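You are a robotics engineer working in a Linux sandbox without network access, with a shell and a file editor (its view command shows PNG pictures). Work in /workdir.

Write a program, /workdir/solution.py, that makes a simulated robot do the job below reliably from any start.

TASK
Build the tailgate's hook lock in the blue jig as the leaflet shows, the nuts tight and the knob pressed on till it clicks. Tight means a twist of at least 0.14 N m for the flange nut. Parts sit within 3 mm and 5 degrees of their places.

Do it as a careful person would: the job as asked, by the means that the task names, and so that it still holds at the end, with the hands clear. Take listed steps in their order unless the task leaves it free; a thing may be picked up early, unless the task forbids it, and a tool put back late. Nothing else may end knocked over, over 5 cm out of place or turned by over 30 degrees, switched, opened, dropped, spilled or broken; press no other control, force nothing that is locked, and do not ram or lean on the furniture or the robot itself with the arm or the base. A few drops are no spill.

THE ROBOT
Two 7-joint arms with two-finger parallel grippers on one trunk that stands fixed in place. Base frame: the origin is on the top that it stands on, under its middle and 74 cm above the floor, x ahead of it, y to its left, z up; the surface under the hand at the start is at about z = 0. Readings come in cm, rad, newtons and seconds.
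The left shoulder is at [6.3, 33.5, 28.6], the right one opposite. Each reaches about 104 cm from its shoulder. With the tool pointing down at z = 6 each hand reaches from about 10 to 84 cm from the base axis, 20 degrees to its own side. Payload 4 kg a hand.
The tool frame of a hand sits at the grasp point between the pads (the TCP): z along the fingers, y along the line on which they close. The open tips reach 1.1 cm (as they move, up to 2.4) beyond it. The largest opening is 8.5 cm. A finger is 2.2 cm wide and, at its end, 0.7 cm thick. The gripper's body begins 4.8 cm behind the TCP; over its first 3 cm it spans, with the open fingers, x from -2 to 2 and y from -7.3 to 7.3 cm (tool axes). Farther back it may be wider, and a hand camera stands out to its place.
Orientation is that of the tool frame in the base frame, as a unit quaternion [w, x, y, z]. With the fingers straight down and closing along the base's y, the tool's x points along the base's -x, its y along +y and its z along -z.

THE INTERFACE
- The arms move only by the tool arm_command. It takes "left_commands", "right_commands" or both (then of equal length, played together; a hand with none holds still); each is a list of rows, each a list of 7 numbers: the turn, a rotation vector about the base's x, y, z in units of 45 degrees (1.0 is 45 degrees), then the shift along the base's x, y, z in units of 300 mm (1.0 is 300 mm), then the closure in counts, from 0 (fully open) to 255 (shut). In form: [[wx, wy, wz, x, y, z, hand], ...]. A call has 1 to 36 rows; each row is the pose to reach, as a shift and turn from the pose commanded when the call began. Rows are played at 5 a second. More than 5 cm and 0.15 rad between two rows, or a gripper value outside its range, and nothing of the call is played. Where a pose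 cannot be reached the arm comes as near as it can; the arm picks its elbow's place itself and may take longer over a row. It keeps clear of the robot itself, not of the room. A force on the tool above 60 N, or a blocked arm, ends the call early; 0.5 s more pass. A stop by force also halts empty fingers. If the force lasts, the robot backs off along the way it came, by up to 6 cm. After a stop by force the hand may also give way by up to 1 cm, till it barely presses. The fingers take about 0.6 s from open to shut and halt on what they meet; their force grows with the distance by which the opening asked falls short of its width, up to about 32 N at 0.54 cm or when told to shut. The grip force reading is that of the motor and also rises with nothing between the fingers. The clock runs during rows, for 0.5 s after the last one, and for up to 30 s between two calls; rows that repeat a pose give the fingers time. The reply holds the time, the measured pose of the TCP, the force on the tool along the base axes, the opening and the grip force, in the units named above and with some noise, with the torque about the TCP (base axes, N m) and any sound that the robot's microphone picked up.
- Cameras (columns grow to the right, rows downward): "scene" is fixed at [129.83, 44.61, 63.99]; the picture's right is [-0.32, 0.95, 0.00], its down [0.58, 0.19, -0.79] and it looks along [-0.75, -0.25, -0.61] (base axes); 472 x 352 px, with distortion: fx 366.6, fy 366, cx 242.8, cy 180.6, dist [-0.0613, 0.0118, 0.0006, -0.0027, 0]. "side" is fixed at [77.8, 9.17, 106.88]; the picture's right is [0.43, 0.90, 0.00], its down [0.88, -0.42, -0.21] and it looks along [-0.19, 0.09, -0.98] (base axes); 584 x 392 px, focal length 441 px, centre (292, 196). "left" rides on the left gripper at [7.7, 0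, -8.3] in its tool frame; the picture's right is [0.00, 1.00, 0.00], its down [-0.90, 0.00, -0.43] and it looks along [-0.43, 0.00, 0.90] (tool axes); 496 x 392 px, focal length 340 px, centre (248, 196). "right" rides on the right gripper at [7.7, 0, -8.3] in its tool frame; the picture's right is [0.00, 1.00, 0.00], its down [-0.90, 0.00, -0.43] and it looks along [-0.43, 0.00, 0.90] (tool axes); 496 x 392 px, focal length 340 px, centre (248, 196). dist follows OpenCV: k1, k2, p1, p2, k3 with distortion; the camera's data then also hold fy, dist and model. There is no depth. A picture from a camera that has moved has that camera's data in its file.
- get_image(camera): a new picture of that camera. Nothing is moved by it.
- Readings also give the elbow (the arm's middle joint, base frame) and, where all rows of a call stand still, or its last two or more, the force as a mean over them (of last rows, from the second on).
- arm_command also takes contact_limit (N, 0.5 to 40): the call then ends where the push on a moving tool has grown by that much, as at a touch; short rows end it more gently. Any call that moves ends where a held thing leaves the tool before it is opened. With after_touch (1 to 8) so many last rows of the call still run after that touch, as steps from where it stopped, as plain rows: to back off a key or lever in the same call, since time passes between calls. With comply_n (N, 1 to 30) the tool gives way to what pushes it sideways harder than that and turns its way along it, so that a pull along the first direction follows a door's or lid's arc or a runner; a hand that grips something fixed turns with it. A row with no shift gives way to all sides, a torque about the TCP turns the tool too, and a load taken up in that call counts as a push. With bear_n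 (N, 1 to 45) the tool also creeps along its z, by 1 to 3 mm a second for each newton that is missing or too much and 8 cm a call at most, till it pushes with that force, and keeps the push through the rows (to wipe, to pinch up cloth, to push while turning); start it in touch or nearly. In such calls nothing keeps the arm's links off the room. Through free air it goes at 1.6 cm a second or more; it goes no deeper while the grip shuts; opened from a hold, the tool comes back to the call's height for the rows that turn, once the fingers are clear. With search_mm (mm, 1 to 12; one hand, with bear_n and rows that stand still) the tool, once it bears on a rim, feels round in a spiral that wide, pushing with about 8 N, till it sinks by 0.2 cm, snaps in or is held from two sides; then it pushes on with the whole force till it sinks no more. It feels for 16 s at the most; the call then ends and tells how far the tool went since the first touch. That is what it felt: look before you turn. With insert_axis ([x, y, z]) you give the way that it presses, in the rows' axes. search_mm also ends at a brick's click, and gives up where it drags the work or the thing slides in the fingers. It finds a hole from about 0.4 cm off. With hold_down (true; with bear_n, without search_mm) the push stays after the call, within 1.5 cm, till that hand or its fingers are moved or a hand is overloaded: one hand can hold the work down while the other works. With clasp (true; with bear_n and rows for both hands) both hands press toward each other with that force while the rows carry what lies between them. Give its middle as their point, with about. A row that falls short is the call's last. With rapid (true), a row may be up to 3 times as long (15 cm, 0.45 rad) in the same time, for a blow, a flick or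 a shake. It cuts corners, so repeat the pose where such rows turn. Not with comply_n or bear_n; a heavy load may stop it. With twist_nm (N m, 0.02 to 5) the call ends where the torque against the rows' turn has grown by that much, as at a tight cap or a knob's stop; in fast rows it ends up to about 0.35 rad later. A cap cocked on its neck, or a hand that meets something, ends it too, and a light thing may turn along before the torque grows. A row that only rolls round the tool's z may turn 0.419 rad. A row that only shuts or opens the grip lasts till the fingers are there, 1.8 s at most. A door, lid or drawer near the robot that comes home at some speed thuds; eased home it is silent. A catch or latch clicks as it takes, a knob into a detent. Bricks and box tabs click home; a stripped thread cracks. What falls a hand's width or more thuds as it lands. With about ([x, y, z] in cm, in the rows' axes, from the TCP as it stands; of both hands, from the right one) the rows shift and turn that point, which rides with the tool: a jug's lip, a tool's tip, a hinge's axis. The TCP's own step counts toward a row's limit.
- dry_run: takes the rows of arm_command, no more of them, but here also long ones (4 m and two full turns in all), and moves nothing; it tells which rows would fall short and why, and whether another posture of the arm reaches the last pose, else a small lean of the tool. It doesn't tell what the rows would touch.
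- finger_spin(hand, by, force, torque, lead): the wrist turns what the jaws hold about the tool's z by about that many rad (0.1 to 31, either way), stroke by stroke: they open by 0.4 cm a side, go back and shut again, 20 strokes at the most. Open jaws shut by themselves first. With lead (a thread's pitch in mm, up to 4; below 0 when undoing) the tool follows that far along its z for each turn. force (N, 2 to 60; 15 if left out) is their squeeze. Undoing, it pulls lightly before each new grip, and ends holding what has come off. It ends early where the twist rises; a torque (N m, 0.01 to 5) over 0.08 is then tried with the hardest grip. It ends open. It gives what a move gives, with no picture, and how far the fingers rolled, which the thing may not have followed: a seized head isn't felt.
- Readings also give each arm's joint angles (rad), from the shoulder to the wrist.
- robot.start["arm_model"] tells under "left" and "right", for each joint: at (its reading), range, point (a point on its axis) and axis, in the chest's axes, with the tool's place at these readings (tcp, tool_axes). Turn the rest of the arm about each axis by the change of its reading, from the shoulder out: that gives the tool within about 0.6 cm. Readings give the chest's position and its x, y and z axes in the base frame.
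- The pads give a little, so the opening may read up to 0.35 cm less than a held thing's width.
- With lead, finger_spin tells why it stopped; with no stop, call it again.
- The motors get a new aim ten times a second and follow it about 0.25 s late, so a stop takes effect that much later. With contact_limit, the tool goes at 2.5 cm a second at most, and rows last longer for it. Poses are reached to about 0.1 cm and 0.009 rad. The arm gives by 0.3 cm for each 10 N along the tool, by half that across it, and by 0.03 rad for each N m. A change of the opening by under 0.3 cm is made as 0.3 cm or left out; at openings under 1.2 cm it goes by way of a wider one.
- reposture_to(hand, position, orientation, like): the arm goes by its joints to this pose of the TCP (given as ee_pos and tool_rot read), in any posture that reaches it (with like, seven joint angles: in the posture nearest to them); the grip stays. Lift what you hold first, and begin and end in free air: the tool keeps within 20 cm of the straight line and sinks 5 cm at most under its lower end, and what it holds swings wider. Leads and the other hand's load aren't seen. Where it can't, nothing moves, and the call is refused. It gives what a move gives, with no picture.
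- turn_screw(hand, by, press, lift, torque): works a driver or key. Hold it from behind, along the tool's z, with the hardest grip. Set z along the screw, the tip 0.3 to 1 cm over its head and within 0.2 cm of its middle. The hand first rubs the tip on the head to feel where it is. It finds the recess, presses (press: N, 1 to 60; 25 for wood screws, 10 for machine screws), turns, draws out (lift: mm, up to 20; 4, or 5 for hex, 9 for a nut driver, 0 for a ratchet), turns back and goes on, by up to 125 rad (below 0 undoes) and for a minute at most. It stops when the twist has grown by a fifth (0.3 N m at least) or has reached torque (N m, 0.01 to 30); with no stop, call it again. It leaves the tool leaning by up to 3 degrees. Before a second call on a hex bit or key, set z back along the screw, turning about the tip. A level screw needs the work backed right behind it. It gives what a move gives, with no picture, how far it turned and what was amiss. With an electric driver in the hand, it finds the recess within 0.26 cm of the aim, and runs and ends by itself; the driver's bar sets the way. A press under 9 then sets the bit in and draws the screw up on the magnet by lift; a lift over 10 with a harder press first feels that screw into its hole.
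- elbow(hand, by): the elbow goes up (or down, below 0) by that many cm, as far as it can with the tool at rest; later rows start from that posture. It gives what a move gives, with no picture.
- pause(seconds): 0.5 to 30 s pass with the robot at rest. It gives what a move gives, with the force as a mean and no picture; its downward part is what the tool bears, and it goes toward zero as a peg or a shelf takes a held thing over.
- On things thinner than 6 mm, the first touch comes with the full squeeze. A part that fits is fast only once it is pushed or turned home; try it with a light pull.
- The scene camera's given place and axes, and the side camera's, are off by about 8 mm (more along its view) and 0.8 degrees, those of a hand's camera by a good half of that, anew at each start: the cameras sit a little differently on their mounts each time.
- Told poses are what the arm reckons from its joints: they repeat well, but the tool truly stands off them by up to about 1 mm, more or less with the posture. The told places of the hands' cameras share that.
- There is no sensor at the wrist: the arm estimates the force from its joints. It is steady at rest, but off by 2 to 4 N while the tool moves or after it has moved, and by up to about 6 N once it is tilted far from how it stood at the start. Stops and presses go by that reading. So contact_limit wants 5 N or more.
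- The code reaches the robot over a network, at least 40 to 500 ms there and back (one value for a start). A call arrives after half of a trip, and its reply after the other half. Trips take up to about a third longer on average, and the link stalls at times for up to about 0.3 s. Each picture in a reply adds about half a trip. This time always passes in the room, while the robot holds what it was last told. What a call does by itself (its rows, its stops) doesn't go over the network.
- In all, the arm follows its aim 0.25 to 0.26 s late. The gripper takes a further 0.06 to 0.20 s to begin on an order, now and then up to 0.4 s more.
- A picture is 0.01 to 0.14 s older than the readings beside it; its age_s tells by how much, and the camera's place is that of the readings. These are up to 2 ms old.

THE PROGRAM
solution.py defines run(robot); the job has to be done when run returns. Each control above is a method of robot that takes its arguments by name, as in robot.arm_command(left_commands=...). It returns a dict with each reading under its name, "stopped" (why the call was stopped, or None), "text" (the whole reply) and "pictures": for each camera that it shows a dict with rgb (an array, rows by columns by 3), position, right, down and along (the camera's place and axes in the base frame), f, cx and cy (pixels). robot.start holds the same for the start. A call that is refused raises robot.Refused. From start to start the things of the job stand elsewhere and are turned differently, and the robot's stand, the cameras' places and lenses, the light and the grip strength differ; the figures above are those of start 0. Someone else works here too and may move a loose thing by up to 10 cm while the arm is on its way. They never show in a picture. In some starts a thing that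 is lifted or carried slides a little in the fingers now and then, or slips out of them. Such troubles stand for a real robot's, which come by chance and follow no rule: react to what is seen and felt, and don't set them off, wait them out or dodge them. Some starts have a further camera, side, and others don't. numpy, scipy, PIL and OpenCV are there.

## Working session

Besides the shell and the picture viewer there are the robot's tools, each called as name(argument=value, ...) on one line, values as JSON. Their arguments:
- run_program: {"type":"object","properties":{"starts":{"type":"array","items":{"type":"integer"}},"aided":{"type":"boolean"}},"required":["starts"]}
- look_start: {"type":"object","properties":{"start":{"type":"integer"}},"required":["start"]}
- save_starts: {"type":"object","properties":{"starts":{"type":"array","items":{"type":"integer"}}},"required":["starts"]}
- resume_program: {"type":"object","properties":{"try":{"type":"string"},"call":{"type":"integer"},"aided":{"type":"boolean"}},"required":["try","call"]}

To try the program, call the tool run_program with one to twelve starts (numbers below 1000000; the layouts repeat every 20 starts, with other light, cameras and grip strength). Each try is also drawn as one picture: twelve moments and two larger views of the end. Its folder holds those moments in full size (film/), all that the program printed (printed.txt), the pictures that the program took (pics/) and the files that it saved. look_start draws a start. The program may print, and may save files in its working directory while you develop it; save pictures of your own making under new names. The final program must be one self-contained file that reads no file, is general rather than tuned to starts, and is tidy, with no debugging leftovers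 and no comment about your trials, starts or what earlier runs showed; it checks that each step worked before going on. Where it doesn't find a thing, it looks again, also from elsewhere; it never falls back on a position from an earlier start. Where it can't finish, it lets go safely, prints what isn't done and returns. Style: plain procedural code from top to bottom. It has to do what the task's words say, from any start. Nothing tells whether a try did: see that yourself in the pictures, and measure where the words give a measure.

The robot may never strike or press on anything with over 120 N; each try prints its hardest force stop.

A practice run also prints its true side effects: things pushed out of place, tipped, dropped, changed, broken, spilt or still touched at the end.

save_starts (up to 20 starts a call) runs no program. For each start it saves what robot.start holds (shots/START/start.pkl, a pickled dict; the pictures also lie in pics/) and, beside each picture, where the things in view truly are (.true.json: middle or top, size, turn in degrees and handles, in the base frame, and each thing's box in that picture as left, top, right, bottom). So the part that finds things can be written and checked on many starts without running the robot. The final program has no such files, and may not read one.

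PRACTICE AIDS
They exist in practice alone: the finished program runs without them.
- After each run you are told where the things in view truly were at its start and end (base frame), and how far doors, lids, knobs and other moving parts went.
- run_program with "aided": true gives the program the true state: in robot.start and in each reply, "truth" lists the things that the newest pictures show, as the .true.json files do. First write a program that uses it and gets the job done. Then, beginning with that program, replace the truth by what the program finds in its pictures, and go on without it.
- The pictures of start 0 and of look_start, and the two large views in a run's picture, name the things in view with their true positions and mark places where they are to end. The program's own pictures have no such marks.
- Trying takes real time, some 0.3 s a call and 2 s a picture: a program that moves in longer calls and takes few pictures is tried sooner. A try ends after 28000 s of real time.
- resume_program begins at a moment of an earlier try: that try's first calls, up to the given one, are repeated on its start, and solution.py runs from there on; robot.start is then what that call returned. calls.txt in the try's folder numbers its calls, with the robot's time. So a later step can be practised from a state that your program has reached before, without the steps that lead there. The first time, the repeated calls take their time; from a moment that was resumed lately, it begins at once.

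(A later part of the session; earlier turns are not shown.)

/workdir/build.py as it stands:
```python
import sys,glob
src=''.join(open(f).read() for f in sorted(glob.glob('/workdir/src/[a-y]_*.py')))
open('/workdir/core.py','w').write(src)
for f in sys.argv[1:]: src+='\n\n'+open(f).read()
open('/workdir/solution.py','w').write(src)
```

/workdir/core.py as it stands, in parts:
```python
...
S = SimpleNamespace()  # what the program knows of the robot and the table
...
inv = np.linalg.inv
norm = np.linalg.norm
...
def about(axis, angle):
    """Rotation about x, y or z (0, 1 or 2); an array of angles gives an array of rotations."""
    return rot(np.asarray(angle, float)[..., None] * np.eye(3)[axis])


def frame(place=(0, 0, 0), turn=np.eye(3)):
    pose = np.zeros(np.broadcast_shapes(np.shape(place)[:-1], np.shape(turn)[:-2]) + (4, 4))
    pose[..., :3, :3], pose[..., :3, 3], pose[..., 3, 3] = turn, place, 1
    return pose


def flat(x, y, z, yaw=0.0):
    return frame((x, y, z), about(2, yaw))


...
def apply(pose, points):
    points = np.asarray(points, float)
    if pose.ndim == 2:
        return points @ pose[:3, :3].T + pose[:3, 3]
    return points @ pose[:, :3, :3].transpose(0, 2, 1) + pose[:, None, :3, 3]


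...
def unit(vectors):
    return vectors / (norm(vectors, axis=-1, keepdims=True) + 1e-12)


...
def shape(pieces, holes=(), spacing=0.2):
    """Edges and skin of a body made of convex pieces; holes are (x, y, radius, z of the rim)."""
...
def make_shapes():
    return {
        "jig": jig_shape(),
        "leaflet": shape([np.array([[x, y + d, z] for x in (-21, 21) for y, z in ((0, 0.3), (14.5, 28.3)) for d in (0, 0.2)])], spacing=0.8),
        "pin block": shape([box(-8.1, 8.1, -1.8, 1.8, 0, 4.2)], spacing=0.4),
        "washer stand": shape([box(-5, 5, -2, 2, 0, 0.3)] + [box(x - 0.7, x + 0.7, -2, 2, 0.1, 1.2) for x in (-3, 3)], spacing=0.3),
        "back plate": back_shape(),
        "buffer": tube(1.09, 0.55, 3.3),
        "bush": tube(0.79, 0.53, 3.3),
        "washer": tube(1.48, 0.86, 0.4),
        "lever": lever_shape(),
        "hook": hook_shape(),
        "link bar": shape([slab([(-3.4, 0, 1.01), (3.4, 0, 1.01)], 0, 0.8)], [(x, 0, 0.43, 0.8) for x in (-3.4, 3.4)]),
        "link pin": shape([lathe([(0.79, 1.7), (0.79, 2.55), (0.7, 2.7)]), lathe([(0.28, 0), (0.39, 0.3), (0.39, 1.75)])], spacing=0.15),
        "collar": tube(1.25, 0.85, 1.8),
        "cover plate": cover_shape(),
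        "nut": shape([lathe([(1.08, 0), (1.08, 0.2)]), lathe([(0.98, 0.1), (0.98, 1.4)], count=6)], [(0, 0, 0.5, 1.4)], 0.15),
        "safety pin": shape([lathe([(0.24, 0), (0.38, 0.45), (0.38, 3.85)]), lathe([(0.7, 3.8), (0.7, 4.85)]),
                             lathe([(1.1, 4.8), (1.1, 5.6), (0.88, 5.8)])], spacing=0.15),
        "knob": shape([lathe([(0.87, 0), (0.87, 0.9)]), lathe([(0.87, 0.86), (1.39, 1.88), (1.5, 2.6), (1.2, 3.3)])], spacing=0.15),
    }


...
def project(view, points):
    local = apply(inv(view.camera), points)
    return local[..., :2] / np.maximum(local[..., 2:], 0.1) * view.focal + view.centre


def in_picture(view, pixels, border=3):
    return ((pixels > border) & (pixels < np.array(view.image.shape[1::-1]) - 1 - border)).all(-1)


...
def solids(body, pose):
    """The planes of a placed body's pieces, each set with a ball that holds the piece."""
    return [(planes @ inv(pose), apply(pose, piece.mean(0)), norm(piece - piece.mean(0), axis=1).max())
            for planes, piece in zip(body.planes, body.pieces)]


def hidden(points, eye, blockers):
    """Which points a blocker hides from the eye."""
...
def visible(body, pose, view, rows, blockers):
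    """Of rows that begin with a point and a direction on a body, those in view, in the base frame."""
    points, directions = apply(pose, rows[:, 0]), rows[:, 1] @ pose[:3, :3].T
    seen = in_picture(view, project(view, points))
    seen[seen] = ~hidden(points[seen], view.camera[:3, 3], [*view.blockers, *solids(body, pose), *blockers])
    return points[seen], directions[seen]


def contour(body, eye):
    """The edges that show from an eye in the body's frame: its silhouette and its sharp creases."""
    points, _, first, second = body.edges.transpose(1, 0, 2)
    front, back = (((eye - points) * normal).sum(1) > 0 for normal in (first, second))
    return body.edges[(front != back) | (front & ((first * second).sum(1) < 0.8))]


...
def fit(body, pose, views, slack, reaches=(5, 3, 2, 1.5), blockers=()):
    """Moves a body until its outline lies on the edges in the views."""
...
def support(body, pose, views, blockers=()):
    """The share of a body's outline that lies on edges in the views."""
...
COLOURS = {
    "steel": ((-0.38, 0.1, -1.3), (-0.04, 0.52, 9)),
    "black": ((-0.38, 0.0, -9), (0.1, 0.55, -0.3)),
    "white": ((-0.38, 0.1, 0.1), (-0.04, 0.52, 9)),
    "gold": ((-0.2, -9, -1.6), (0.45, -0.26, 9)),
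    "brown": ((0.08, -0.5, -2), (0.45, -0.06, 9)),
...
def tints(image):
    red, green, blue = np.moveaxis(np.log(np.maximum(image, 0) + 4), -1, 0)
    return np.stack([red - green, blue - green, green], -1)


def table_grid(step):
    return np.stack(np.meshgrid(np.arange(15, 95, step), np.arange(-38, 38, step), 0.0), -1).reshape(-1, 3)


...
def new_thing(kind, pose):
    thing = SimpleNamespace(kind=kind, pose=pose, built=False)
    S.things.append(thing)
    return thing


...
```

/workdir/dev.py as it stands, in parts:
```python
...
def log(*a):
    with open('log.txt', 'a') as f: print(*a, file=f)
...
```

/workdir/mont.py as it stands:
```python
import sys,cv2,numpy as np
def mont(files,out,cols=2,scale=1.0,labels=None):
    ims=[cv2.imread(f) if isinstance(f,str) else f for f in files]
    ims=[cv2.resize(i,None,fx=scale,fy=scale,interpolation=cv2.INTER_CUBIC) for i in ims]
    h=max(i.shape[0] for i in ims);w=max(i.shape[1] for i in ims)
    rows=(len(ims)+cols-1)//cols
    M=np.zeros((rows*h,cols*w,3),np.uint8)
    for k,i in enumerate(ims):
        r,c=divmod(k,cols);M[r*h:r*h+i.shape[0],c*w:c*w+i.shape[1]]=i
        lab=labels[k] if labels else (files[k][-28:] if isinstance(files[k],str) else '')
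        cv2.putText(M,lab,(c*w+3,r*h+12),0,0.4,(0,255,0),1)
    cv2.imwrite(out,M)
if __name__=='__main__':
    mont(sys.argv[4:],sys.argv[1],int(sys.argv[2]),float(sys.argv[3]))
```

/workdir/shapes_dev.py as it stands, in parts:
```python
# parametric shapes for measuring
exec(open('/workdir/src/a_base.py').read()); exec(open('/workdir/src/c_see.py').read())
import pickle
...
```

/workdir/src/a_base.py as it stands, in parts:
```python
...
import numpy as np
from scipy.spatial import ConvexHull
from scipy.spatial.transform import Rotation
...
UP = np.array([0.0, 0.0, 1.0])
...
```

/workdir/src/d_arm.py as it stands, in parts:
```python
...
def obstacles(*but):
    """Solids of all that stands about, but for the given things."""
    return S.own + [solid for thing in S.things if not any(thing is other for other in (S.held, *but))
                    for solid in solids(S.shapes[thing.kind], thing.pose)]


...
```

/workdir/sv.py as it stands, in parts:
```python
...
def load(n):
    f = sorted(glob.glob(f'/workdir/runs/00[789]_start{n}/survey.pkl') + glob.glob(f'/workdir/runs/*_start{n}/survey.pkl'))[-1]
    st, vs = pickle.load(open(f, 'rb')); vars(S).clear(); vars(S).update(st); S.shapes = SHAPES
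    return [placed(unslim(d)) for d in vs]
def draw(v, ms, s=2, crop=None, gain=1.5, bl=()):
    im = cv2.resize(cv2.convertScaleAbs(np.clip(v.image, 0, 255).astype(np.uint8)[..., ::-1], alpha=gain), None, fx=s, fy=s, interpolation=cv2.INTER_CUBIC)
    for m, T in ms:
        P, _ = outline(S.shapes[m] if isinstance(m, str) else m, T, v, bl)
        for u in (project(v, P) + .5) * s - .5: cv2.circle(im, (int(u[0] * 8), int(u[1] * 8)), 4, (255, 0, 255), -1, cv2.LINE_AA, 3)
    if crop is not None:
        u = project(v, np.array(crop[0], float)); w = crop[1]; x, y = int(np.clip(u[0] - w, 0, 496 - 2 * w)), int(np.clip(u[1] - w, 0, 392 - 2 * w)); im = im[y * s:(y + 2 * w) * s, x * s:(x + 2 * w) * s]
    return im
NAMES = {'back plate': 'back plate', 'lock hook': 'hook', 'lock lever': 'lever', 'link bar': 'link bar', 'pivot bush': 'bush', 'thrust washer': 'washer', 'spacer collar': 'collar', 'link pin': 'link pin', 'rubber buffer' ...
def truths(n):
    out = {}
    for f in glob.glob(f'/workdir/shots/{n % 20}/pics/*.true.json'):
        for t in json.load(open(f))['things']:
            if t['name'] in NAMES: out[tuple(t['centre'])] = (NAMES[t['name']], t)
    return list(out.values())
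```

View /workdir/v/a.png

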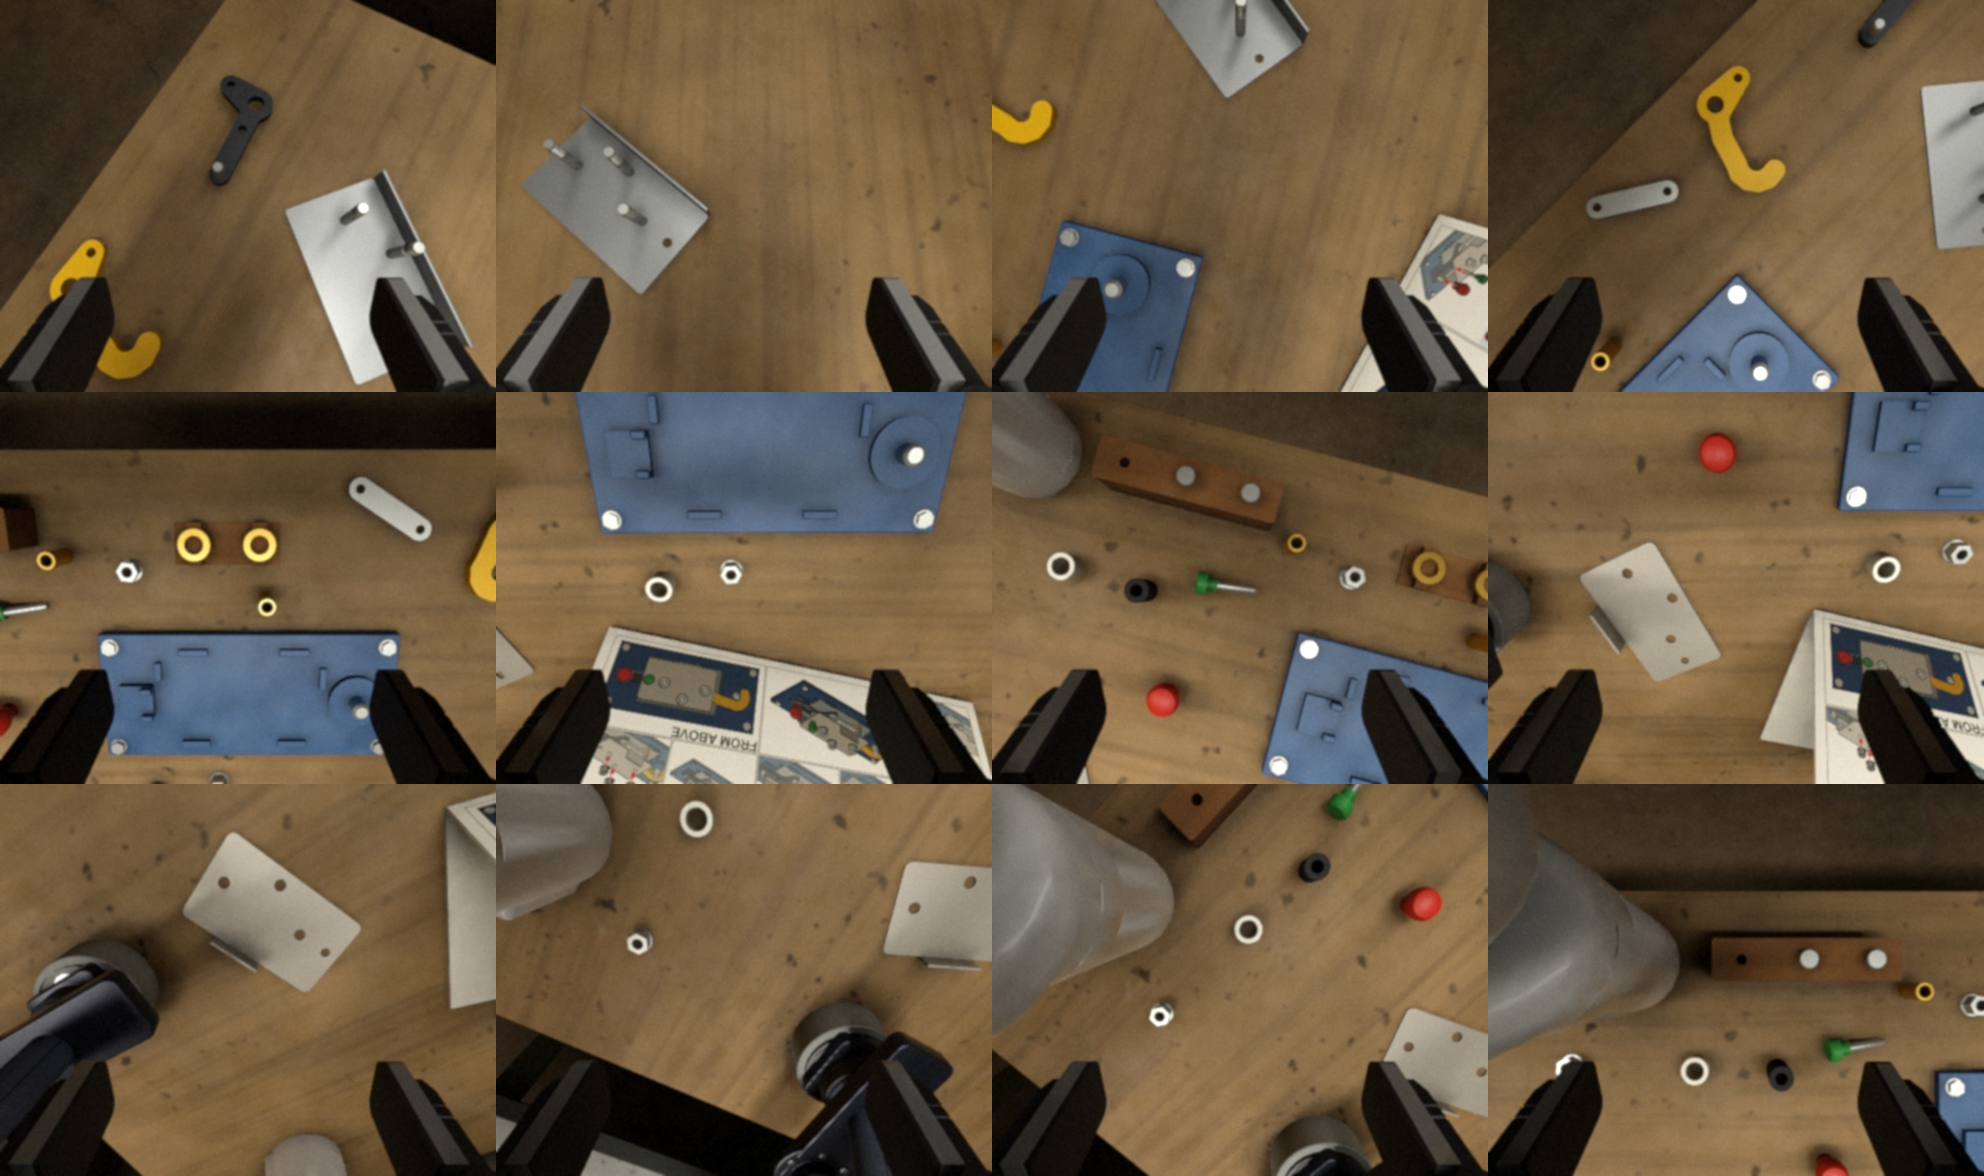

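```bash
cd /workdir && cat > src/f_find.py <<'EOF'


# ---------------------------------------------------------------- Finding the loose parts

CELL = 0.15  # of the maps in which outlines are sought

# For each kind: its colour, how many there are, its turns of symmetry (0 if round), and how it may rest,
# as (height of its origin, tilt); the usual way comes first.
KINDS = {
    "back plate": ("steel", 1, 1, [(0, 0)]),
    "cover plate": ("steel", 1, 1, [(0, 0)]),
    "hook": ("gold", 1, 1, [(0, 0)]),
    "lever": ("black", 1, 1, [(0, 0)]),
    "link bar": ("steel", 1, 2, [(0, 0)]),
    "pin block": ("brown", 1, 2, [(0, 0)]),
    "washer stand": ("brown", 1, 2, [(0, 0)]),
    "knob": ("red", 1, 0, [(0, 0), (0.8, 1.2)]),
    "safety pin": ("green", 1, 0, [(0.3, 1.41)]),
    "washer": ("gold", 2, 0, [(1.2, 0), (0, 0)]),
    "buffer": ("black", 1, 0, [(0, 0), (1.09, np.pi / 2)]),
    "bush": ("gold", 2, 0, [(0, 0), (0.79, np.pi / 2)]),
    "collar": ("white", 2, 0, [(0, 0), (1.25, np.pi / 2)]),
    "nut": ("steel", 3, 6, [(0, 0), (1.08, np.pi / 2)]),
    "link pin": ("steel", 2, 0, [(2.5, 0), (0.6, 1.45)]),
}


def middle_of(thing):
    corners = S.shapes[thing.kind].corners
    return apply(thing.pose, (corners.min(0) + corners.max(0)) / 2)


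def clear_part(view):
    """A mask of the picture's part in which the table shows from near enough."""
    rows, columns = view.image.shape[:2]
    pixels = np.stack(np.meshgrid(np.arange(4, columns, 8), np.arange(4, rows, 8)), -1)
    rays = unit(np.dstack([(pixels - view.centre) / view.focal, np.ones(pixels.shape[:2])])) @ view.camera[:3, :3].T
    eye = view.camera[:3, 3]
    points = eye + rays * ((eye[2] - S.table - 1) / np.maximum(-rays[..., 2:], 0.01))
    blockers = view.blockers + S.own[:-1] + solids(S.shapes["leaflet"], S.leaflet.pose)
    clear = ~hidden(points.reshape(-1, 3), eye, blockers).reshape(rays.shape[:2]) & (rays[..., 2] < -0.5)
    return cv2.resize(cv2.erode(np.float32(clear), np.ones((3, 3)), borderValue=0), (columns, rows))


def edge_map(views, height, corner, size):
    """The edges on a level plane as the views agree on them, each a complex number with its angle doubled."""
    total, weight = np.zeros(size[::-1], np.complex64), 0.7
    cells = np.array([[CELL, 0, corner[0]], [0, CELL, corner[1]], [0, 0, height], [0, 0, 1]])
    for view in views:
        if not hasattr(view, "layers"):
            logs = np.log(view.image + 20)
            shade = logs.mean(-1, keepdims=True)
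            view.layers = np.dstack([1.15 * (logs - shade) + 0.58 * shade, clear_part(view)])
        lens = np.array([[view.focal, 0, view.centre[0]], [0, view.focal, view.centre[1]], [0, 0, 1]])
        plane = cv2.warpPerspective(view.layers, lens @ inv(view.camera)[:3] @ cells, size,
                                    flags=cv2.INTER_LINEAR | cv2.WARP_INVERSE_MAP)
        x, y, wide, high = cv2.boundingRect(np.uint8(plane[..., 3] > 0))
        if wide:
            part = plane[y:y + high, x:x + wide, :3]
            slope = cv2.Sobel(part, -1, 1, 0, scale=1 / 8) + 1j * cv2.Sobel(part, -1, 0, 1, scale=1 / 8)
            tensor = (slope * slope).sum(-1)
            total[y:y + high, x:x + wide] += plane[y:y + high, x:x + wide, 3] * tensor / (abs(tensor) + 0.003)
            weight = weight + plane[..., 3]
    return total / weight


def best_matches(kind, rest, views, corner, size, count):
    """The poses at which a resting part's outline from above best matches the edges."""
    body, turns = S.shapes[kind], KINDS[kind][2]
    pose = frame((0, 0, S.table + rest[0]), about(1, rest[1]))
    eye = np.array([0.2, 0.1, 300.0])
    rows = contour(body, apply(inv(pose), eye))
    points, directions = apply(pose, rows[:, 0]), rows[:, 1] @ pose[:3, :3].T
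    level = (abs(directions[:, 2]) < 0.4) & ~hidden(points, eye, solids(body, pose))
    heights = points[level, 2]
    height = max(heights, key=lambda z: (abs(heights - z) < 0.3).sum() + 0.01 * z)
    level &= abs(points[:, 2] - height) < 0.3 + rest[1]
    spots, across = points[level, :2] @ (1, 1j) / CELL, -(directions[level, :2] @ (1, 1j)) ** 2
    edges = edge_map(views, np.median(points[level, 2]), corner, size)
    edges, reach = np.dstack([edges.real, edges.imag]), int(abs(spots).max()) + 2
    sweep = 2 * np.pi if rest[1] else 2 * np.pi / turns if turns else 0.01
    yaws = np.arange(0, sweep, 1.8 / reach)
    best, best_yaw = np.full(size[::-1], -1, np.float32), np.zeros(size[::-1])
    for yaw in yaws:
        stencil, cell = np.zeros((2 * reach + 1, 2 * reach + 1), np.complex64), spots * np.exp(1j * yaw)
        np.add.at(stencil, (np.rint(cell.imag).astype(int) + reach, np.rint(cell.real).astype(int) + reach),
                  across * np.exp(2j * yaw) / len(spots))
        score = sum(cv2.filter2D(edges[..., k], -1, part, borderType=cv2.BORDER_CONSTANT)
                    for k, part in enumerate((stencil.real, stencil.imag)))
        best_yaw[score > best] = yaw
        best = np.maximum(best, score)
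    row, column = np.nonzero((best == cv2.dilate(best, np.ones((9, 9)))) & (best > 0.22))
    order = np.argsort(-best[row, column])[:count]
    return [(flat(corner[0] + CELL * x, corner[1] + CELL * y, 0, best_yaw[y, x]) @ pose, best[y, x])
            for y, x in zip(row[order], column[order])]


def colour_share(kind, pose, views, blockers):
    """The share of a part's skin that has its colour in the views."""
    body, hits = S.shapes[kind], [np.zeros(1)]
    rows = body.skin[::max(1, len(body.skin) // 300)]
    if kind == "safety pin":
        rows = rows[rows[:, 0, 2] > 3.9]
    low, high = COLOURS[KINDS[kind][0]]
    for view in views:
        eye = apply(inv(pose), view.camera[:3, 3])
        points, _ = visible(body, pose, view, rows[(unit(eye - rows[:, 0]) * rows[:, 1]).sum(1) > 0.35], blockers)
        column, row = np.rint(project(view, points)).astype(int).T
        tint = tints(view.image[row, column]) - view.wood
        hits.append(((tint > low) & (tint < high)).all(-1))
    return np.concatenate(hits).mean()


def views_of(point, views, most=4):
    """The nearest few of the views that show a point."""
    showing = [view for view in views if in_picture(view, project(view, point), 10)
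               and not hidden(point[None], view.camera[:3, 3], view.blockers + S.own[:-1])[0]]
    return sorted(showing, key=lambda view: norm(view.camera[:3, 3] - point))[:most]
EOF
python build.py && cat > t.py <<'EOF'
exec(open('sv.py').read())
import sys
for n in map(int, sys.argv[1:]):
    V = load(n); T = truths(n); t0 = time.time()
    corner = (-6, -16 if S.side > 0 else -44); size = (768, 400)
    for kind, (col, cnt, turns, rests) in KINDS.items():
        t1 = time.time(); out = []
        M = best_matches(kind, rests[0], V, corner, size, cnt + 3); t2 = time.time()
        for pose, sc in M:
            th = SimpleNamespace(kind=kind, pose=pose); vs = views_of(middle_of(th), V)
            if not vs: continue
            bl = obstacles()
            th.pose = fit(S.shapes[kind], pose, vs, (.5, .5, .02, 1e-4, 1e-4, .2), (3, 2, 1.5), bl)
            d = min([norm(middle_of(th)[:2] - t['centre'][:2]) for k, t in T if k == kind] + [99])
            out.append(f"{'*' if d < 1 else ' '}{sc:.2f}/{support(S.shapes[kind], th.pose, vs, bl):.2f}/{colour_share(kind, th.pose, vs, bl):.2f}/{len(vs)}" + (f"({d:.2f})" if d < 1 else f"[{middle_of(th)[0]:.0f},{middle_of(th)[1]:.0f}]"))
        print(f"{kind:12s} {t2 - t1:.1f} {time.time() - t2:.1f}", *out)
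EOF
python t.py 9 1
```

```text
back plate   14.1 0.3 *0.71/0.94/0.99/1(0.26) *0.54/0.34/0.97/1(0.26)  0.51/0.12/0.06/4[57,18]  0.48/0.19/0.04/4[43,18]
cover plate  12.2 0.3 *0.71/0.96/1.00/4(0.09) *0.51/0.64/0.98/4(0.33)  0.33/0.26/0.04/4[61,16]  0.33/0.44/1.00/2[88,14]
hook         11.7 0.3 *0.70/0.92/1.00/3(0.15)  0.29/0.27/0.00/4[38,15]  0.27/0.46/0.62/3[73,32]  0.27/0.25/0.00/4[38,17]
lever        11.8 0.1 *0.51/0.91/0.93/1(0.22)  0.37/0.39/0.03/1[74,32]  0.36/0.27/0.03/4[40,20]  0.34/0.24/0.01/4[63,18]
link bar     3.2 0.1 *0.76/0.95/0.94/4(0.22)  0.44/0.45/0.00/3[73,33]  0.39/0.64/0.89/2[93,30]  0.38/0.00/0.00/4[64,14]
pin block    5.2 0.1  0.54/0.87/0.89/2[22,33]  0.43/0.71/0.74/2[24,33]  0.40/0.78/0.69/2[19,33]  0.29/0.48/0.53/4[29,33]
washer stand 4.2 0.2  0.45/0.77/0.70/4[48,32]  0.39/0.37/0.00/4[85,14]  0.37/0.32/0.00/3[89,18]  0.37/0.51/0.00/2[85,9]
knob         0.3 0.3  0.73/0.86/0.94/4[25,14]  0.56/0.36/0.00/4[12,23]  0.55/0.43/0.00/4[20,23]  0.44/0.51/0.00/3[51,31]
safety pin   7.4 0.2 *0.55/0.65/0.82/4(0.05)  0.36/0.20/0.00/4[29,25]  0.34/0.25/0.00/4[62,10]  0.34/0.30/0.00/4[62,35]
washer       0.4 0.2 *0.74/0.87/0.86/4(0.09) *0.71/0.92/0.81/3(0.10)  0.70/0.26/0.00/4[40,4]  0.69/0.43/0.00/4[12,23]  0.50/0.43/0.00/4[25,14]
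buffer       0.4 0.3 *0.72/0.95/0.75/4(0.08)  0.52/0.51/0.23/4[12,23]  0.52/0.48/0.00/4[25,14]  0.52/0.38/0.02/4[32,30]
bush         0.4 0.2  0.80/0.81/0.00/4[61,16] *0.75/0.89/0.90/4(0.09) *0.71/0.90/0.86/4(0.16)  0.65/0.43/0.01/4[20,23]  0.55/0.28/0.95/1[74,35]
collar       0.4 0.2 *0.86/0.94/0.61/4(0.04) *0.81/0.93/0.84/4(0.05)  0.58/0.43/0.00/4[20,23]  0.55/0.48/0.00/4[25,14]  0.52/0.25/0.33/4[47,5]
nut          0.7 0.2  0.79/0.86/0.89/4[47,5]  0.72/0.89/0.99/4[39,29] *0.66/0.91/0.99/2(0.03)  0.58/0.54/0.84/4[64,10]  0.57/0.44/0.85/4[36,10]  0.57/0.38/0.89/4[40,4]
link pin     0.4 0.1 *0.71/0.83/0.95/2(0.07) *0.70/0.78/0.99/2(0.09)  0.55/0.58/0.00/1[74,35]  0.47/0.58/0.52/1[96,29]  0.44/0.48/0.93/2[2,23]
back plate   13.0 0.4 *0.76/0.91/0.93/4(0.06) *0.61/0.43/0.89/4(0.07)  0.50/0.14/0.10/4[57,-18]  0.47/0.14/0.02/4[43,-18]
cover plate  11.3 0.2 *0.76/0.98/0.98/3(0.03) *0.55/0.63/0.93/3(0.26)  0.36/0.44/0.96/4[20,-9]  0.35/0.46/0.97/4[20,-10]
hook         12.6 0.3 *0.76/0.95/1.00/4(0.04)  0.32/0.47/0.00/4[17,-26]  0.29/0.84/0.00/4[62,-15]  0.29/0.40/0.00/4[19,-18]
lever        9.5 0.2 *0.74/0.97/0.60/4(0.03)  0.36/0.42/0.00/3[32,-33]  0.35/0.49/0.02/3[25,-30]  0.34/0.29/0.04/4[60,-20]
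link bar     3.0 0.1 *0.72/0.99/0.90/2(0.09)  0.45/0.51/0.00/4[31,-34]  0.45/0.59/0.76/4[19,-26]  0.41/0.67/0.75/4[19,-26]
pin block    5.6 0.1  0.55/0.90/0.82/2[78,-33]  0.42/0.68/0.77/2[81,-33]  0.32/0.34/0.07/2[77,-37]  0.32/0.29/0.06/2[78,-37]
washer stand 4.2 0.2  0.46/0.88/0.68/4[52,-32]  0.41/0.36/0.04/2[79,-38]  0.41/0.36/0.05/2[80,-38]  0.40/0.38/0.00/4[24,-10]
knob         0.4 0.1  0.66/0.98/0.97/2[73,-2]  0.62/0.42/0.00/4[33,-20]  0.56/0.74/0.00/1[99,-25]  0.49/0.39/0.00/4[50,-31]
safety pin   6.3 0.1 *0.35/0.61/0.47/1(0.62)  0.34/0.37/0.00/4[36,-12]  0.34/0.41/0.00/4[38,-22]  0.33/0.32/0.00/4[62,-10]
washer       0.3 0.1 *0.78/0.91/0.98/4(0.07) *0.75/0.91/0.98/3(0.04)  0.60/0.56/0.00/4[60,-29]  0.44/0.29/0.95/3[28,-31]  0.43/0.65/0.00/2[73,-2]
buffer       0.4 0.2 *0.80/1.00/0.92/4(0.06)  0.48/0.39/0.00/4[62,-4]  0.45/0.62/0.14/1[99,-25]  0.44/0.41/0.00/2[73,-3]
bush         0.3 0.2 *0.75/0.98/0.87/4(0.03)  0.73/0.83/0.00/4[39,-16]  0.71/0.42/0.00/4[32,-20] *0.65/0.96/0.90/3(0.07)  0.46/0.51/0.00/2[73,-3]
collar       0.5 0.2 *0.84/0.94/0.69/4(0.03) *0.57/0.95/0.47/1(0.02)  0.57/0.39/0.00/4[54,-31]  0.54/0.39/0.00/4[49,-31]  0.47/0.35/0.00/3[28,-31]
nut          0.5 0.2 *0.75/0.93/0.86/4(0.07)  0.68/0.88/0.98/2[74,-25]  0.67/0.94/0.90/3[92,-16]  0.56/0.45/0.68/4[36,-22]  0.55/0.46/0.87/4[64,-10]  0.55/0.49/0.83/4[64,-22]
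link pin     0.4 0.1 *0.71/0.83/0.97/2(0.04) *0.57/0.86/0.98/1(0.04)  0.57/0.73/0.78/1[98,-26]  0.43/0.49/0.38/2[91,-18]  0.36/0.35/0.42/2[75,-25]
```

```bash
cd /workdir && python - <<'EOF'
s = open('src/f_find.py').read()
a = s.index('def best_matches'); b = s.index('def colour_share')
s = s[:a] + '''def resting(kind, rest):
    """A part's pose at rest over the base's origin, and the points and directions of its main edges from above."""
    body, eye = S.shapes[kind], np.array([0.2, 0.1, 300.0])
    pose = frame((0, 0, S.table + rest[0]), about(1, rest[1]))
    rows = contour(body, apply(inv(pose), eye))
    points, directions = apply(pose, rows[:, 0]), rows[:, 1] @ pose[:3, :3].T
    level = (abs(directions[:, 2]) < 0.4) & ~hidden(points, eye, solids(body, pose))
    heights = points[level, 2]
    height = max(heights, key=lambda z: (abs(heights - z) < 0.3).sum() + 0.01 * z)
    level &= abs(points[:, 2] - height) < 0.3 + rest[1]
    return pose, points[level], directions[level]


def best_matches(kind, rest, views, corner, size, count):
    """The poses at which a resting part's outline from above best matches the edges."""
    pose, points, directions = resting(kind, rest)
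    edges, cell = edge_map(views, np.median(points[:, 2]), corner, size), CELL
    spots, across, turns = points[:, :2] @ (1, 1j), -(directions[:, :2] @ (1, 1j)) ** 2, KINDS[kind][2]
    if abs(spots).max() > 4:
        edges, cell = 1.3 * (ndimage.uniform_filter(edges, 3)[::2, ::2]), 2 * CELL
    sweep = 2 * np.pi if rest[1] else 2 * np.pi / turns if turns else 0.01
    spectrum, best, best_yaw = fft.fft2(edges), np.zeros(edges.shape), np.zeros(edges.shape)
    for yaw in np.arange(0, sweep, 1.8 * cell / abs(spots).max()):
        stencil, turned = np.zeros(edges.shape, np.complex64), spots * np.exp(1j * yaw) / cell
        np.add.at(stencil, (np.rint(turned.imag).astype(int), np.rint(turned.real).astype(int)),
                  across * np.exp(2j * yaw) / len(spots))
        score = fft.ifft2(spectrum * fft.fft2(stencil).conj()).real
        best_yaw[score > best] = yaw
        best = np.maximum(best, score)
    row, column = np.nonzero((best == ndimage.maximum_filter(best, 9)) & (best > 0.25))
    order = np.argsort(-best[row, column])[:count]
    return [flat(corner[0] + cell * x, corner[1] + cell * y, 0, best_yaw[y, x]) @ pose
            for y, x in zip(row[order], column[order])]


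''' + s[b:] + '''

def refit(thing, views, blockers):
    """Fits a loose thing to the views, and tells how well it then matches in outline and colour."""
    body, tilt = S.shapes[thing.kind], 0.1 if thing.pose[2, 2] < 0.9 else 1e-4
    thing.pose = fit(body, thing.pose, views, (0.5, 0.5, 0.02 + tilt, tilt, tilt, 0.2), (3, 2, 1.5), blockers)
    colour = colour_share(thing.kind, thing.pose, views, blockers)
    return support(body, thing.pose, views, blockers) * min(1, 0.3 + 1.5 * colour) + 0.2 * (thing.kind == "safety pin")


def overlap(thing, other):
    """The share of a thing that lies over or under another."""
    if {thing.kind, other.kind} in ({"link pin", "pin block"}, {"washer", "washer stand"}):
        return 0
    skin = S.shapes[thing.kind].skin[:, 0]
    points = apply(thing.pose, skin[::max(1, len(skin) // 100)]) * (1, 1, 0) - UP
    return hidden(points, points.mean(0) + 300 * UP, solids(S.shapes[other.kind], other.pose)).mean()


def loose(kind=None):
    return [thing for thing in S.things if thing.kind in KINDS and kind in (None, thing.kind)
            and not thing.built and thing is not S.held]


def take_stock(views, middle, reach, ways=1):
    """Adds to the known things what the views show within reach (in x and y) of a point."""
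    corner, size = np.subtract(middle[:2], reach), tuple(2 * fft.next_fast_len(int(r / CELL)) for r in reach)
    blockers, found = obstacles(), []
    for kind, (_, count, _, rests) in KINDS.items():
        if sum(thing.kind == kind and thing.built for thing in S.things) == count:
            continue
        for pose in (pose for rest in rests[:ways] for pose in best_matches(kind, rest, views, corner, size, count + 5)):
            thing = SimpleNamespace(kind=kind, pose=pose)
            showing = views_of(middle_of(thing), views)
            if (showing and all(overlap(thing, other) < 0.6 for other in S.things if other is not S.held)
                    and colour_share(kind, pose, showing, blockers) > 0.15):
                found.append((refit(thing, showing, blockers), thing))
    for match, thing in sorted(found, key=lambda entry: -entry[0]):
        others = [other for other in S.things if other is not S.held]
        if match > 0.66 and all(max(overlap(thing, other), overlap(other, thing)) < 0.4 for other in others):
            new_thing(thing.kind, thing.pose).match = match
'''
open('src/f_find.py', 'w').write(s)
s = open('src/a_base.py').read()
s = s.replace("from scipy.spatial import ConvexHull", "from scipy import fft, ndimage\nfrom scipy.spatial import ConvexHull")
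open('src/a_base.py', 'w').write(s)
EOF
python build.py && cat > t.py <<'EOF'
exec(open('sv.py').read())
import sys
for n in map(int, sys.argv[1:]):
    V = load(n); T = truths(n); t0 = time.time()
    take_stock(V, (51, 14 * S.side), (57, 30)); out = []; worst = 1
    for kind, (col, cnt, turns, rests) in KINDS.items():
        L = loose(kind); worst = min([worst] + [t.match for t in L])
        if len(L) != cnt or any(t.match < .78 for t in L): out.append(f"{kind} {len(L)}/{cnt} " + ' '.join(f"{t.match:.2f}[{middle_of(t)[0]:.0f},{middle_of(t)[1]:.0f}]" for t in L))
    for k, t in T:
        d = min([norm(middle_of(th)[:2] - t['centre'][:2]) for th in loose(k)] + [99])
        if d > .35: out.append(f"OFF {k} {d:.2f} {t['centre']}")
    print(n, f"{time.time() - t0:.1f}s", ' | '.join(out), flush=True)
EOF
export OMP_NUM_THREADS=1; (python t.py 0 1 2 3 4 5 6 7 8 > o1.txt 2>&1 &) ; python t.py 9 10 11 12 13 14 15 16 17 18 > o2.txt 2>&1; sleep 5; cat o1.txt o2.txt
```

```text
0 9.2s link pin 2/2 0.80[22,33] 0.75[28,33]
1 8.7s link pin 3/2 0.86[72,-33] 0.83[78,-33] 0.73[98,-26]
2 8.8s link pin 2/2 0.85[22,33] 0.75[28,33]
3 9.8s 
4 8.8s bush 1/2 0.96[47,26] | link pin 2/2 0.82[27,33] 0.70[32,33] | OFF bush 25.54 [22.1, 22.0, 1.7]
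5 8.9s link pin 2/2 0.85[22,33] 0.77[28,33]
6 7.3s safety pin 0/1  | link pin 2/2 0.77[28,33] 0.76[22,33] | OFF safety pin 99.00 [33.7, 13.3, 1.3]
7 9.5s 
8 8.7s 
9 7.8s washer stand 1/1 0.78[48,32]
10 8.2s link pin 2/2 0.78[22,33] 0.75[27,33] | OFF safety pin 0.38 [32.8, 19.5, 1.3]
11 9.3s link pin 2/2 0.86[27,33] 0.76[33,33]
12 8.6s bush 1/2 0.95[53,-26] | collar 2/2 0.92[80,-23] 0.73[99,-8] | OFF bush 23.39 [76.8, -28.0, 1.7]
13 8.7s link pin 3/2 0.83[73,-33] 0.81[78,-33] 0.76[76,-37]
14 8.7s bush 2/2 0.97[58,28] 0.78[16,23] | link pin 3/2 0.82[22,33] 0.75[28,33] 0.68[75,34]
15 9.5s lever 1/1 0.72[91,24] | link pin 2/2 0.81[22,33] 0.72[28,33]
16 8.0s 
17 9.6s link pin 2/2 0.82[78,-33] 0.69[73,-33]
18 7.6s 
```

```bash
cd /workdir && cat > t2.py <<'EOF'
exec(open('sv.py').read())
ims = []
for n, kind, p in ((4, 'bush', (22.1, 22, 1.7)), (12, 'bush', (76.8, -28, 1.7)), (6, 'safety pin', (33.7, 13.3, 1.3)), (10, 'safety pin', (32.8, 19.5, 1.3)), (15, 'lever', (91, 24, 1))):
    V = load(n); p = np.array(p, float)
    M = best_matches(kind, KINDS[kind][3][0], V, p[:2] - 9.6, (128, 128), 1); vs = views_of(p, V)
    th = SimpleNamespace(kind=kind, pose=M[0] if M else frame(p))
    if M: print(n, kind, middle_of(th), colour_share(kind, th.pose, vs, obstacles()), refit(th, vs, obstacles()), support(S.shapes[kind], th.pose, vs, obstacles()), colour_share(kind, th.pose, vs, obstacles()), middle_of(th))
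    for v in (vs + vs * 4)[:4]: ims.append(draw(v, [(kind, th.pose)], 3, (p, 55), 1.3, obstacles()))
mont(ims, 'v/a.png', 4)
EOF
python t2.py
```

```text
4 bush [22.1  22.    1.64] 0.1206896551724138 0.33971620384498014 0.8997050147492626 0.05172413793103448 [22.029 21.941  1.645]
12 bush [ 76.8   -28.      1.782] 0.24324324324324326 0.43537808641975306 0.8564814814814815 0.1388888888888889 [ 76.856 -27.913   1.792]
6 safety pin [33.736 13.357  0.786] 0.8571428571428571 0.8646090808515594 0.6646090808515595 0.8469945355191257 [33.761 13.272  0.859]
10 safety pin [32.092 19.756  0.754] 0.5833333333333334 0.8401858463807244 0.6401858463807244 0.6236559139784946 [32.203 19.779  0.644]
15 lever [90.992 24.068  1.327] 0.32269503546099293 0.7160638182622829 0.9657101709706543 0.29432624113475175 [91.012 24.136  1.335]
```

View /workdir/v/a.png

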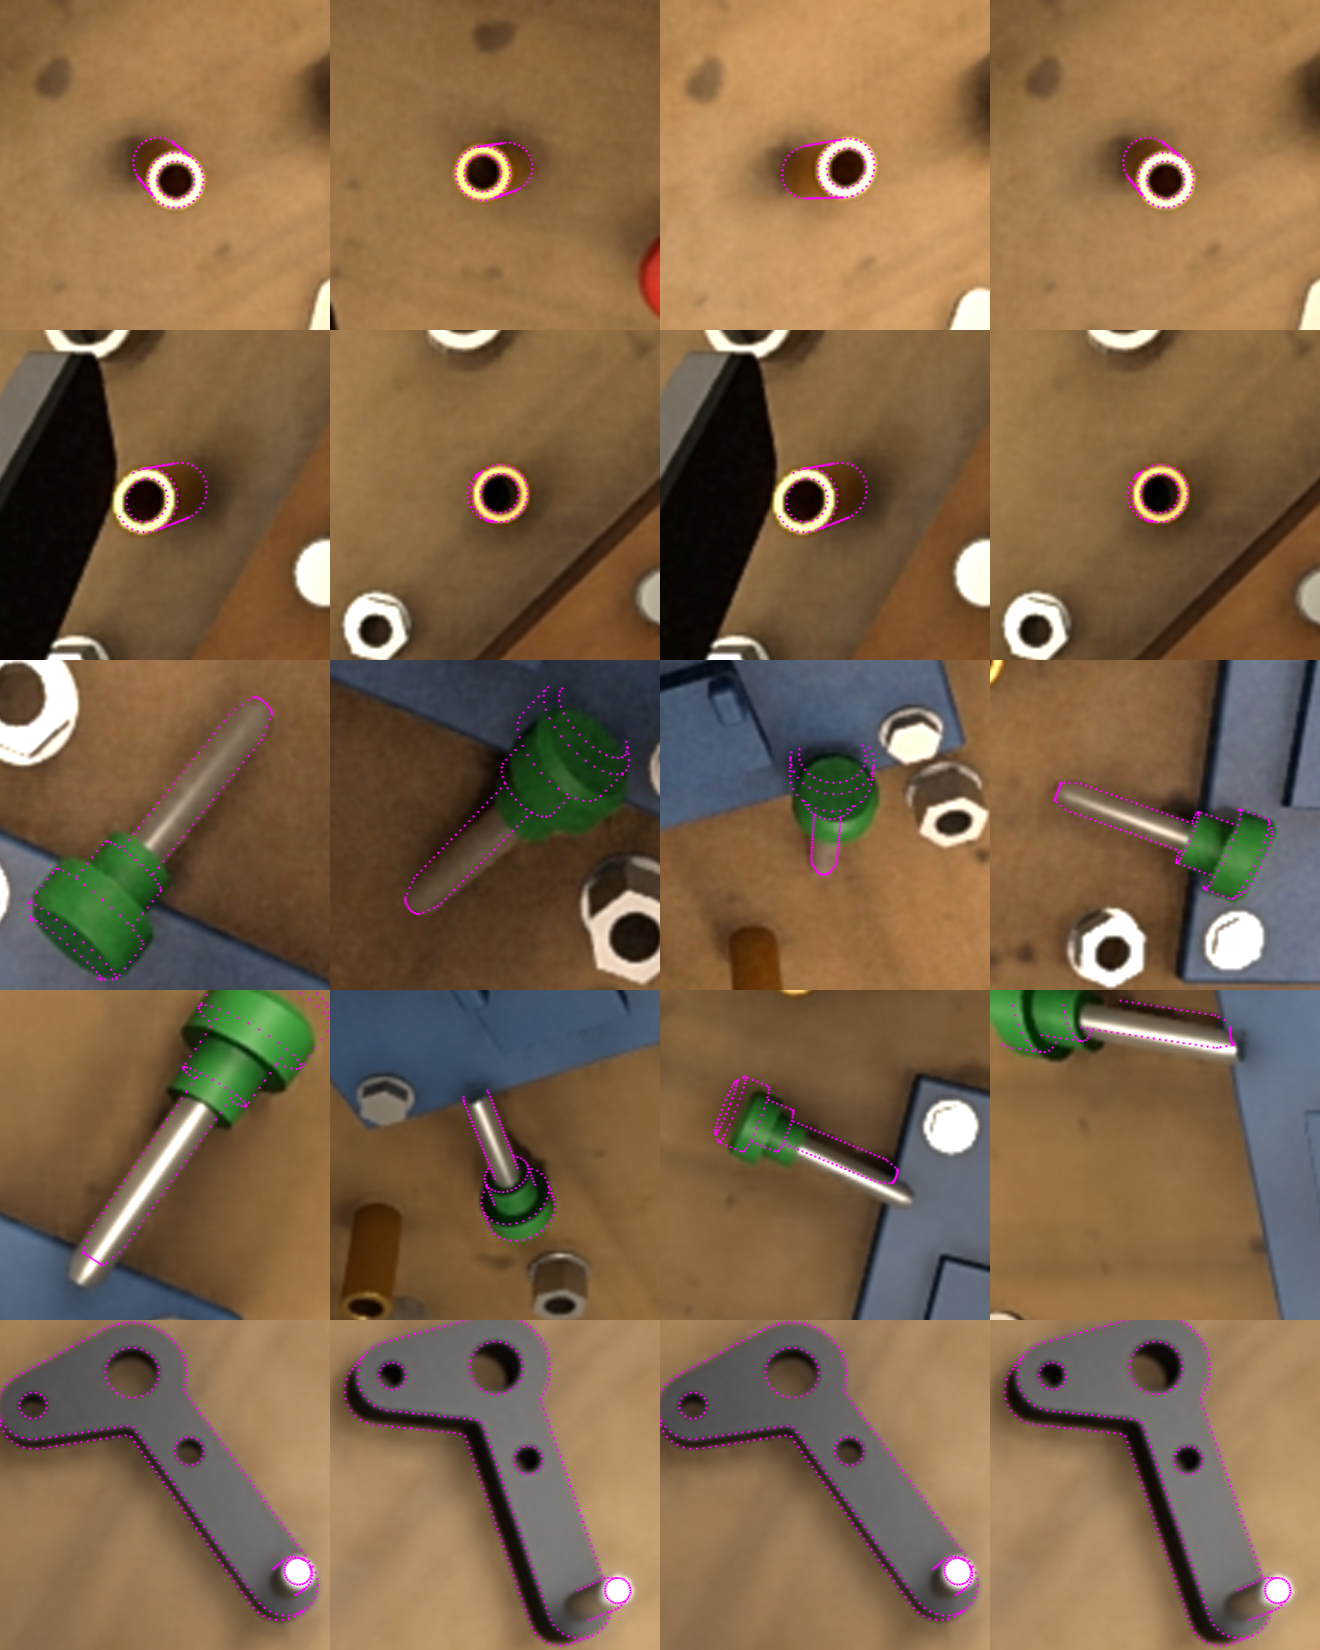

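```bash
cd /workdir && cat > t2.py <<'EOF'
exec(open('sv.py').read())
import collections
C = collections.defaultdict(list); W = {}
for n in range(19):
    V = load(n); take_stock(V, (51, 14 * S.side), (57, 30)); T = truths(n)
    for k, t in T:
        if k == 'bush' and min([norm(middle_of(th)[:2] - t['centre'][:2]) for th in loose(k)]) > 1: new_thing('bush', flat(*t['centre'][:2], S.table))
    W[n] = [(t.kind, t.pose) for t in loose()]
    for th in loose():
        body = S.shapes[th.kind]; rows = body.skin[::max(1, len(body.skin) // 300)]
        if th.kind == 'safety pin': rows = rows[rows[:, 0, 2] > 3.9]
        for view in views_of(middle_of(th), V):
            eye = apply(inv(th.pose), view.camera[:3, 3])
            points, _ = visible(body, th.pose, view, rows[(unit(eye - rows[:, 0]) * rows[:, 1]).sum(1) > 0.35], obstacles(th))
            c, r = np.rint(project(view, points)).astype(int).T
            C[th.kind].append(np.c_[tints(view.image[r, c]) - view.wood, view.image[r, c].max(1)])
    for view in V[8:]:
        px = project(view, table_grid(2.0)); c, r = px[in_picture(view, px)].T.astype(int)
        C['wood'].append(np.c_[tints(view.image[r, c]) - view.wood, view.image[r, c].max(1)])
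    print(n, S.wood, end='; ')
pickle.dump((dict(C), W), open('tints.pkl', 'wb'))
print()
for k, x in C.items():
    x = np.vstack(x); s = x[:, 3] > 240; y = x[~s]
    print(f"{k:13s} sat {s.mean():.2f}", *[np.percentile(y[:, i], [3, 10, 50, 90, 97]).round(2) for i in range(3)])
EOF
python t2.py
```

```text
0 [ 0.215 -0.352  4.275]; 1 [ 0.278 -0.501  4.475]; 2 [ 0.266 -0.453  4.374]; 3 [ 0.24  -0.435  4.507]; 4 [ 0.3   -0.485  4.505]; 5 [ 0.305 -0.45   4.517]; 6 [ 0.329 -0.472  4.375]; 7 [ 0.293 -0.478  4.602]; 8 [ 0.229 -0.391  4.413]; 9 [ 0.229 -0.406  4.375]; 10 [ 0.293 -0.476  4.434]; 11 [ 0.241 -0.403  4.614]; 12 [ 0.272 -0.466  4.462]; 13 [ 0.281 -0.454  4.315]; 14 [ 0.261 -0.466  4.556]; 15 [ 0.24  -0.359  4.612]; 16 [ 0.274 -0.448  4.697]; 17 [ 0.25  -0.383  4.56 ]; 18 [ 0.263 -0.432  4.405]; 
safety pin    sat 0.00 [-1.25 -1.15 -0.93 -0.55 -0.26] [-0.79 -0.62 -0.4  -0.15 -0.07] [-1.1  -0.7   0.02  0.37  0.47]
buffer        sat 0.00 [-0.24 -0.21 -0.13  0.04  0.17] [-0.05  0.08  0.3   0.38  0.43] [-2.6  -2.37 -1.19 -0.53 -0.33]
link bar      sat 0.09 [-0.24 -0.23 -0.21 -0.1   0.  ] [0.02 0.18 0.33 0.36 0.38] [-0.64 -0.34  0.31  0.84  0.98]
cover plate   sat 0.01 [-0.2  -0.19 -0.18 -0.17 -0.12] [0.2  0.27 0.3  0.32 0.32] [-0.05  0.37  0.6   0.83  0.9 ]
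bush          sat 0.02 [-0.16 -0.03  0.2   0.28  0.31] [-1.14 -1.   -0.74 -0.19 -0.05] [-1.07 -0.88 -0.55  0.4   0.78]
hook          sat 0.03 [-0.03 -0.01  0.02  0.06  0.18] [-1.79 -1.56 -0.9  -0.47 -0.36] [-0.55  0.01  0.49  0.65  0.72]
lever         sat 0.00 [-0.25 -0.24 -0.21 -0.05  0.11] [-0.06  0.18  0.39  0.43  0.45] [-1.97 -1.27 -0.63 -0.18 -0.05]
collar        sat 0.05 [-0.22 -0.21 -0.18 -0.06  0.01] [-0.    0.12  0.29  0.34  0.35] [-0.63 -0.37  0.51  0.88  0.97]
knob          sat 0.00 [0.47 0.6  0.98 1.28 1.37] [-0.3  -0.18  0.07  0.26  0.29] [-2.07 -1.67 -0.81 -0.19 -0.02]
nut           sat 0.05 [-0.25 -0.23 -0.18 -0.06 -0.02] [0.03 0.1  0.29 0.37 0.39] [-0.61 -0.44  0.13  0.84  0.97]
back plate    sat 0.00 [-0.24 -0.23 -0.22 -0.2  -0.13] [0.23 0.32 0.36 0.38 0.39] [-0.78  0.05  0.49  0.72  0.79]
washer        sat 0.09 [-0.15 -0.06  0.04  0.13  0.23] [-0.82 -0.66 -0.49 -0.27 -0.12] [-0.77 -0.41 -0.    0.67  0.91]
pin block     sat 0.00 [0.09 0.12 0.16 0.22 0.28] [-0.28 -0.22 -0.15 -0.08 -0.03] [-1.35 -0.85 -0.37 -0.19 -0.13]
washer stand  sat 0.00 [0.06 0.1  0.15 0.21 0.28] [-0.52 -0.29 -0.14 -0.06 -0.02] [-1.3  -0.9  -0.41 -0.18 -0.09]
link pin      sat 0.01 [-0.23 -0.23 -0.21 -0.03  0.09] [-0.01  0.15  0.32  0.36  0.37] [-0.84 -0.48  0.35  0.73  0.85]
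wood          sat 0.00 [-0.46 -0.32 -0.01  0.03  0.11] [-0.14 -0.05  0.04  0.48  0.64] [-2.17 -1.42  0.    0.39  0.7 ]
```

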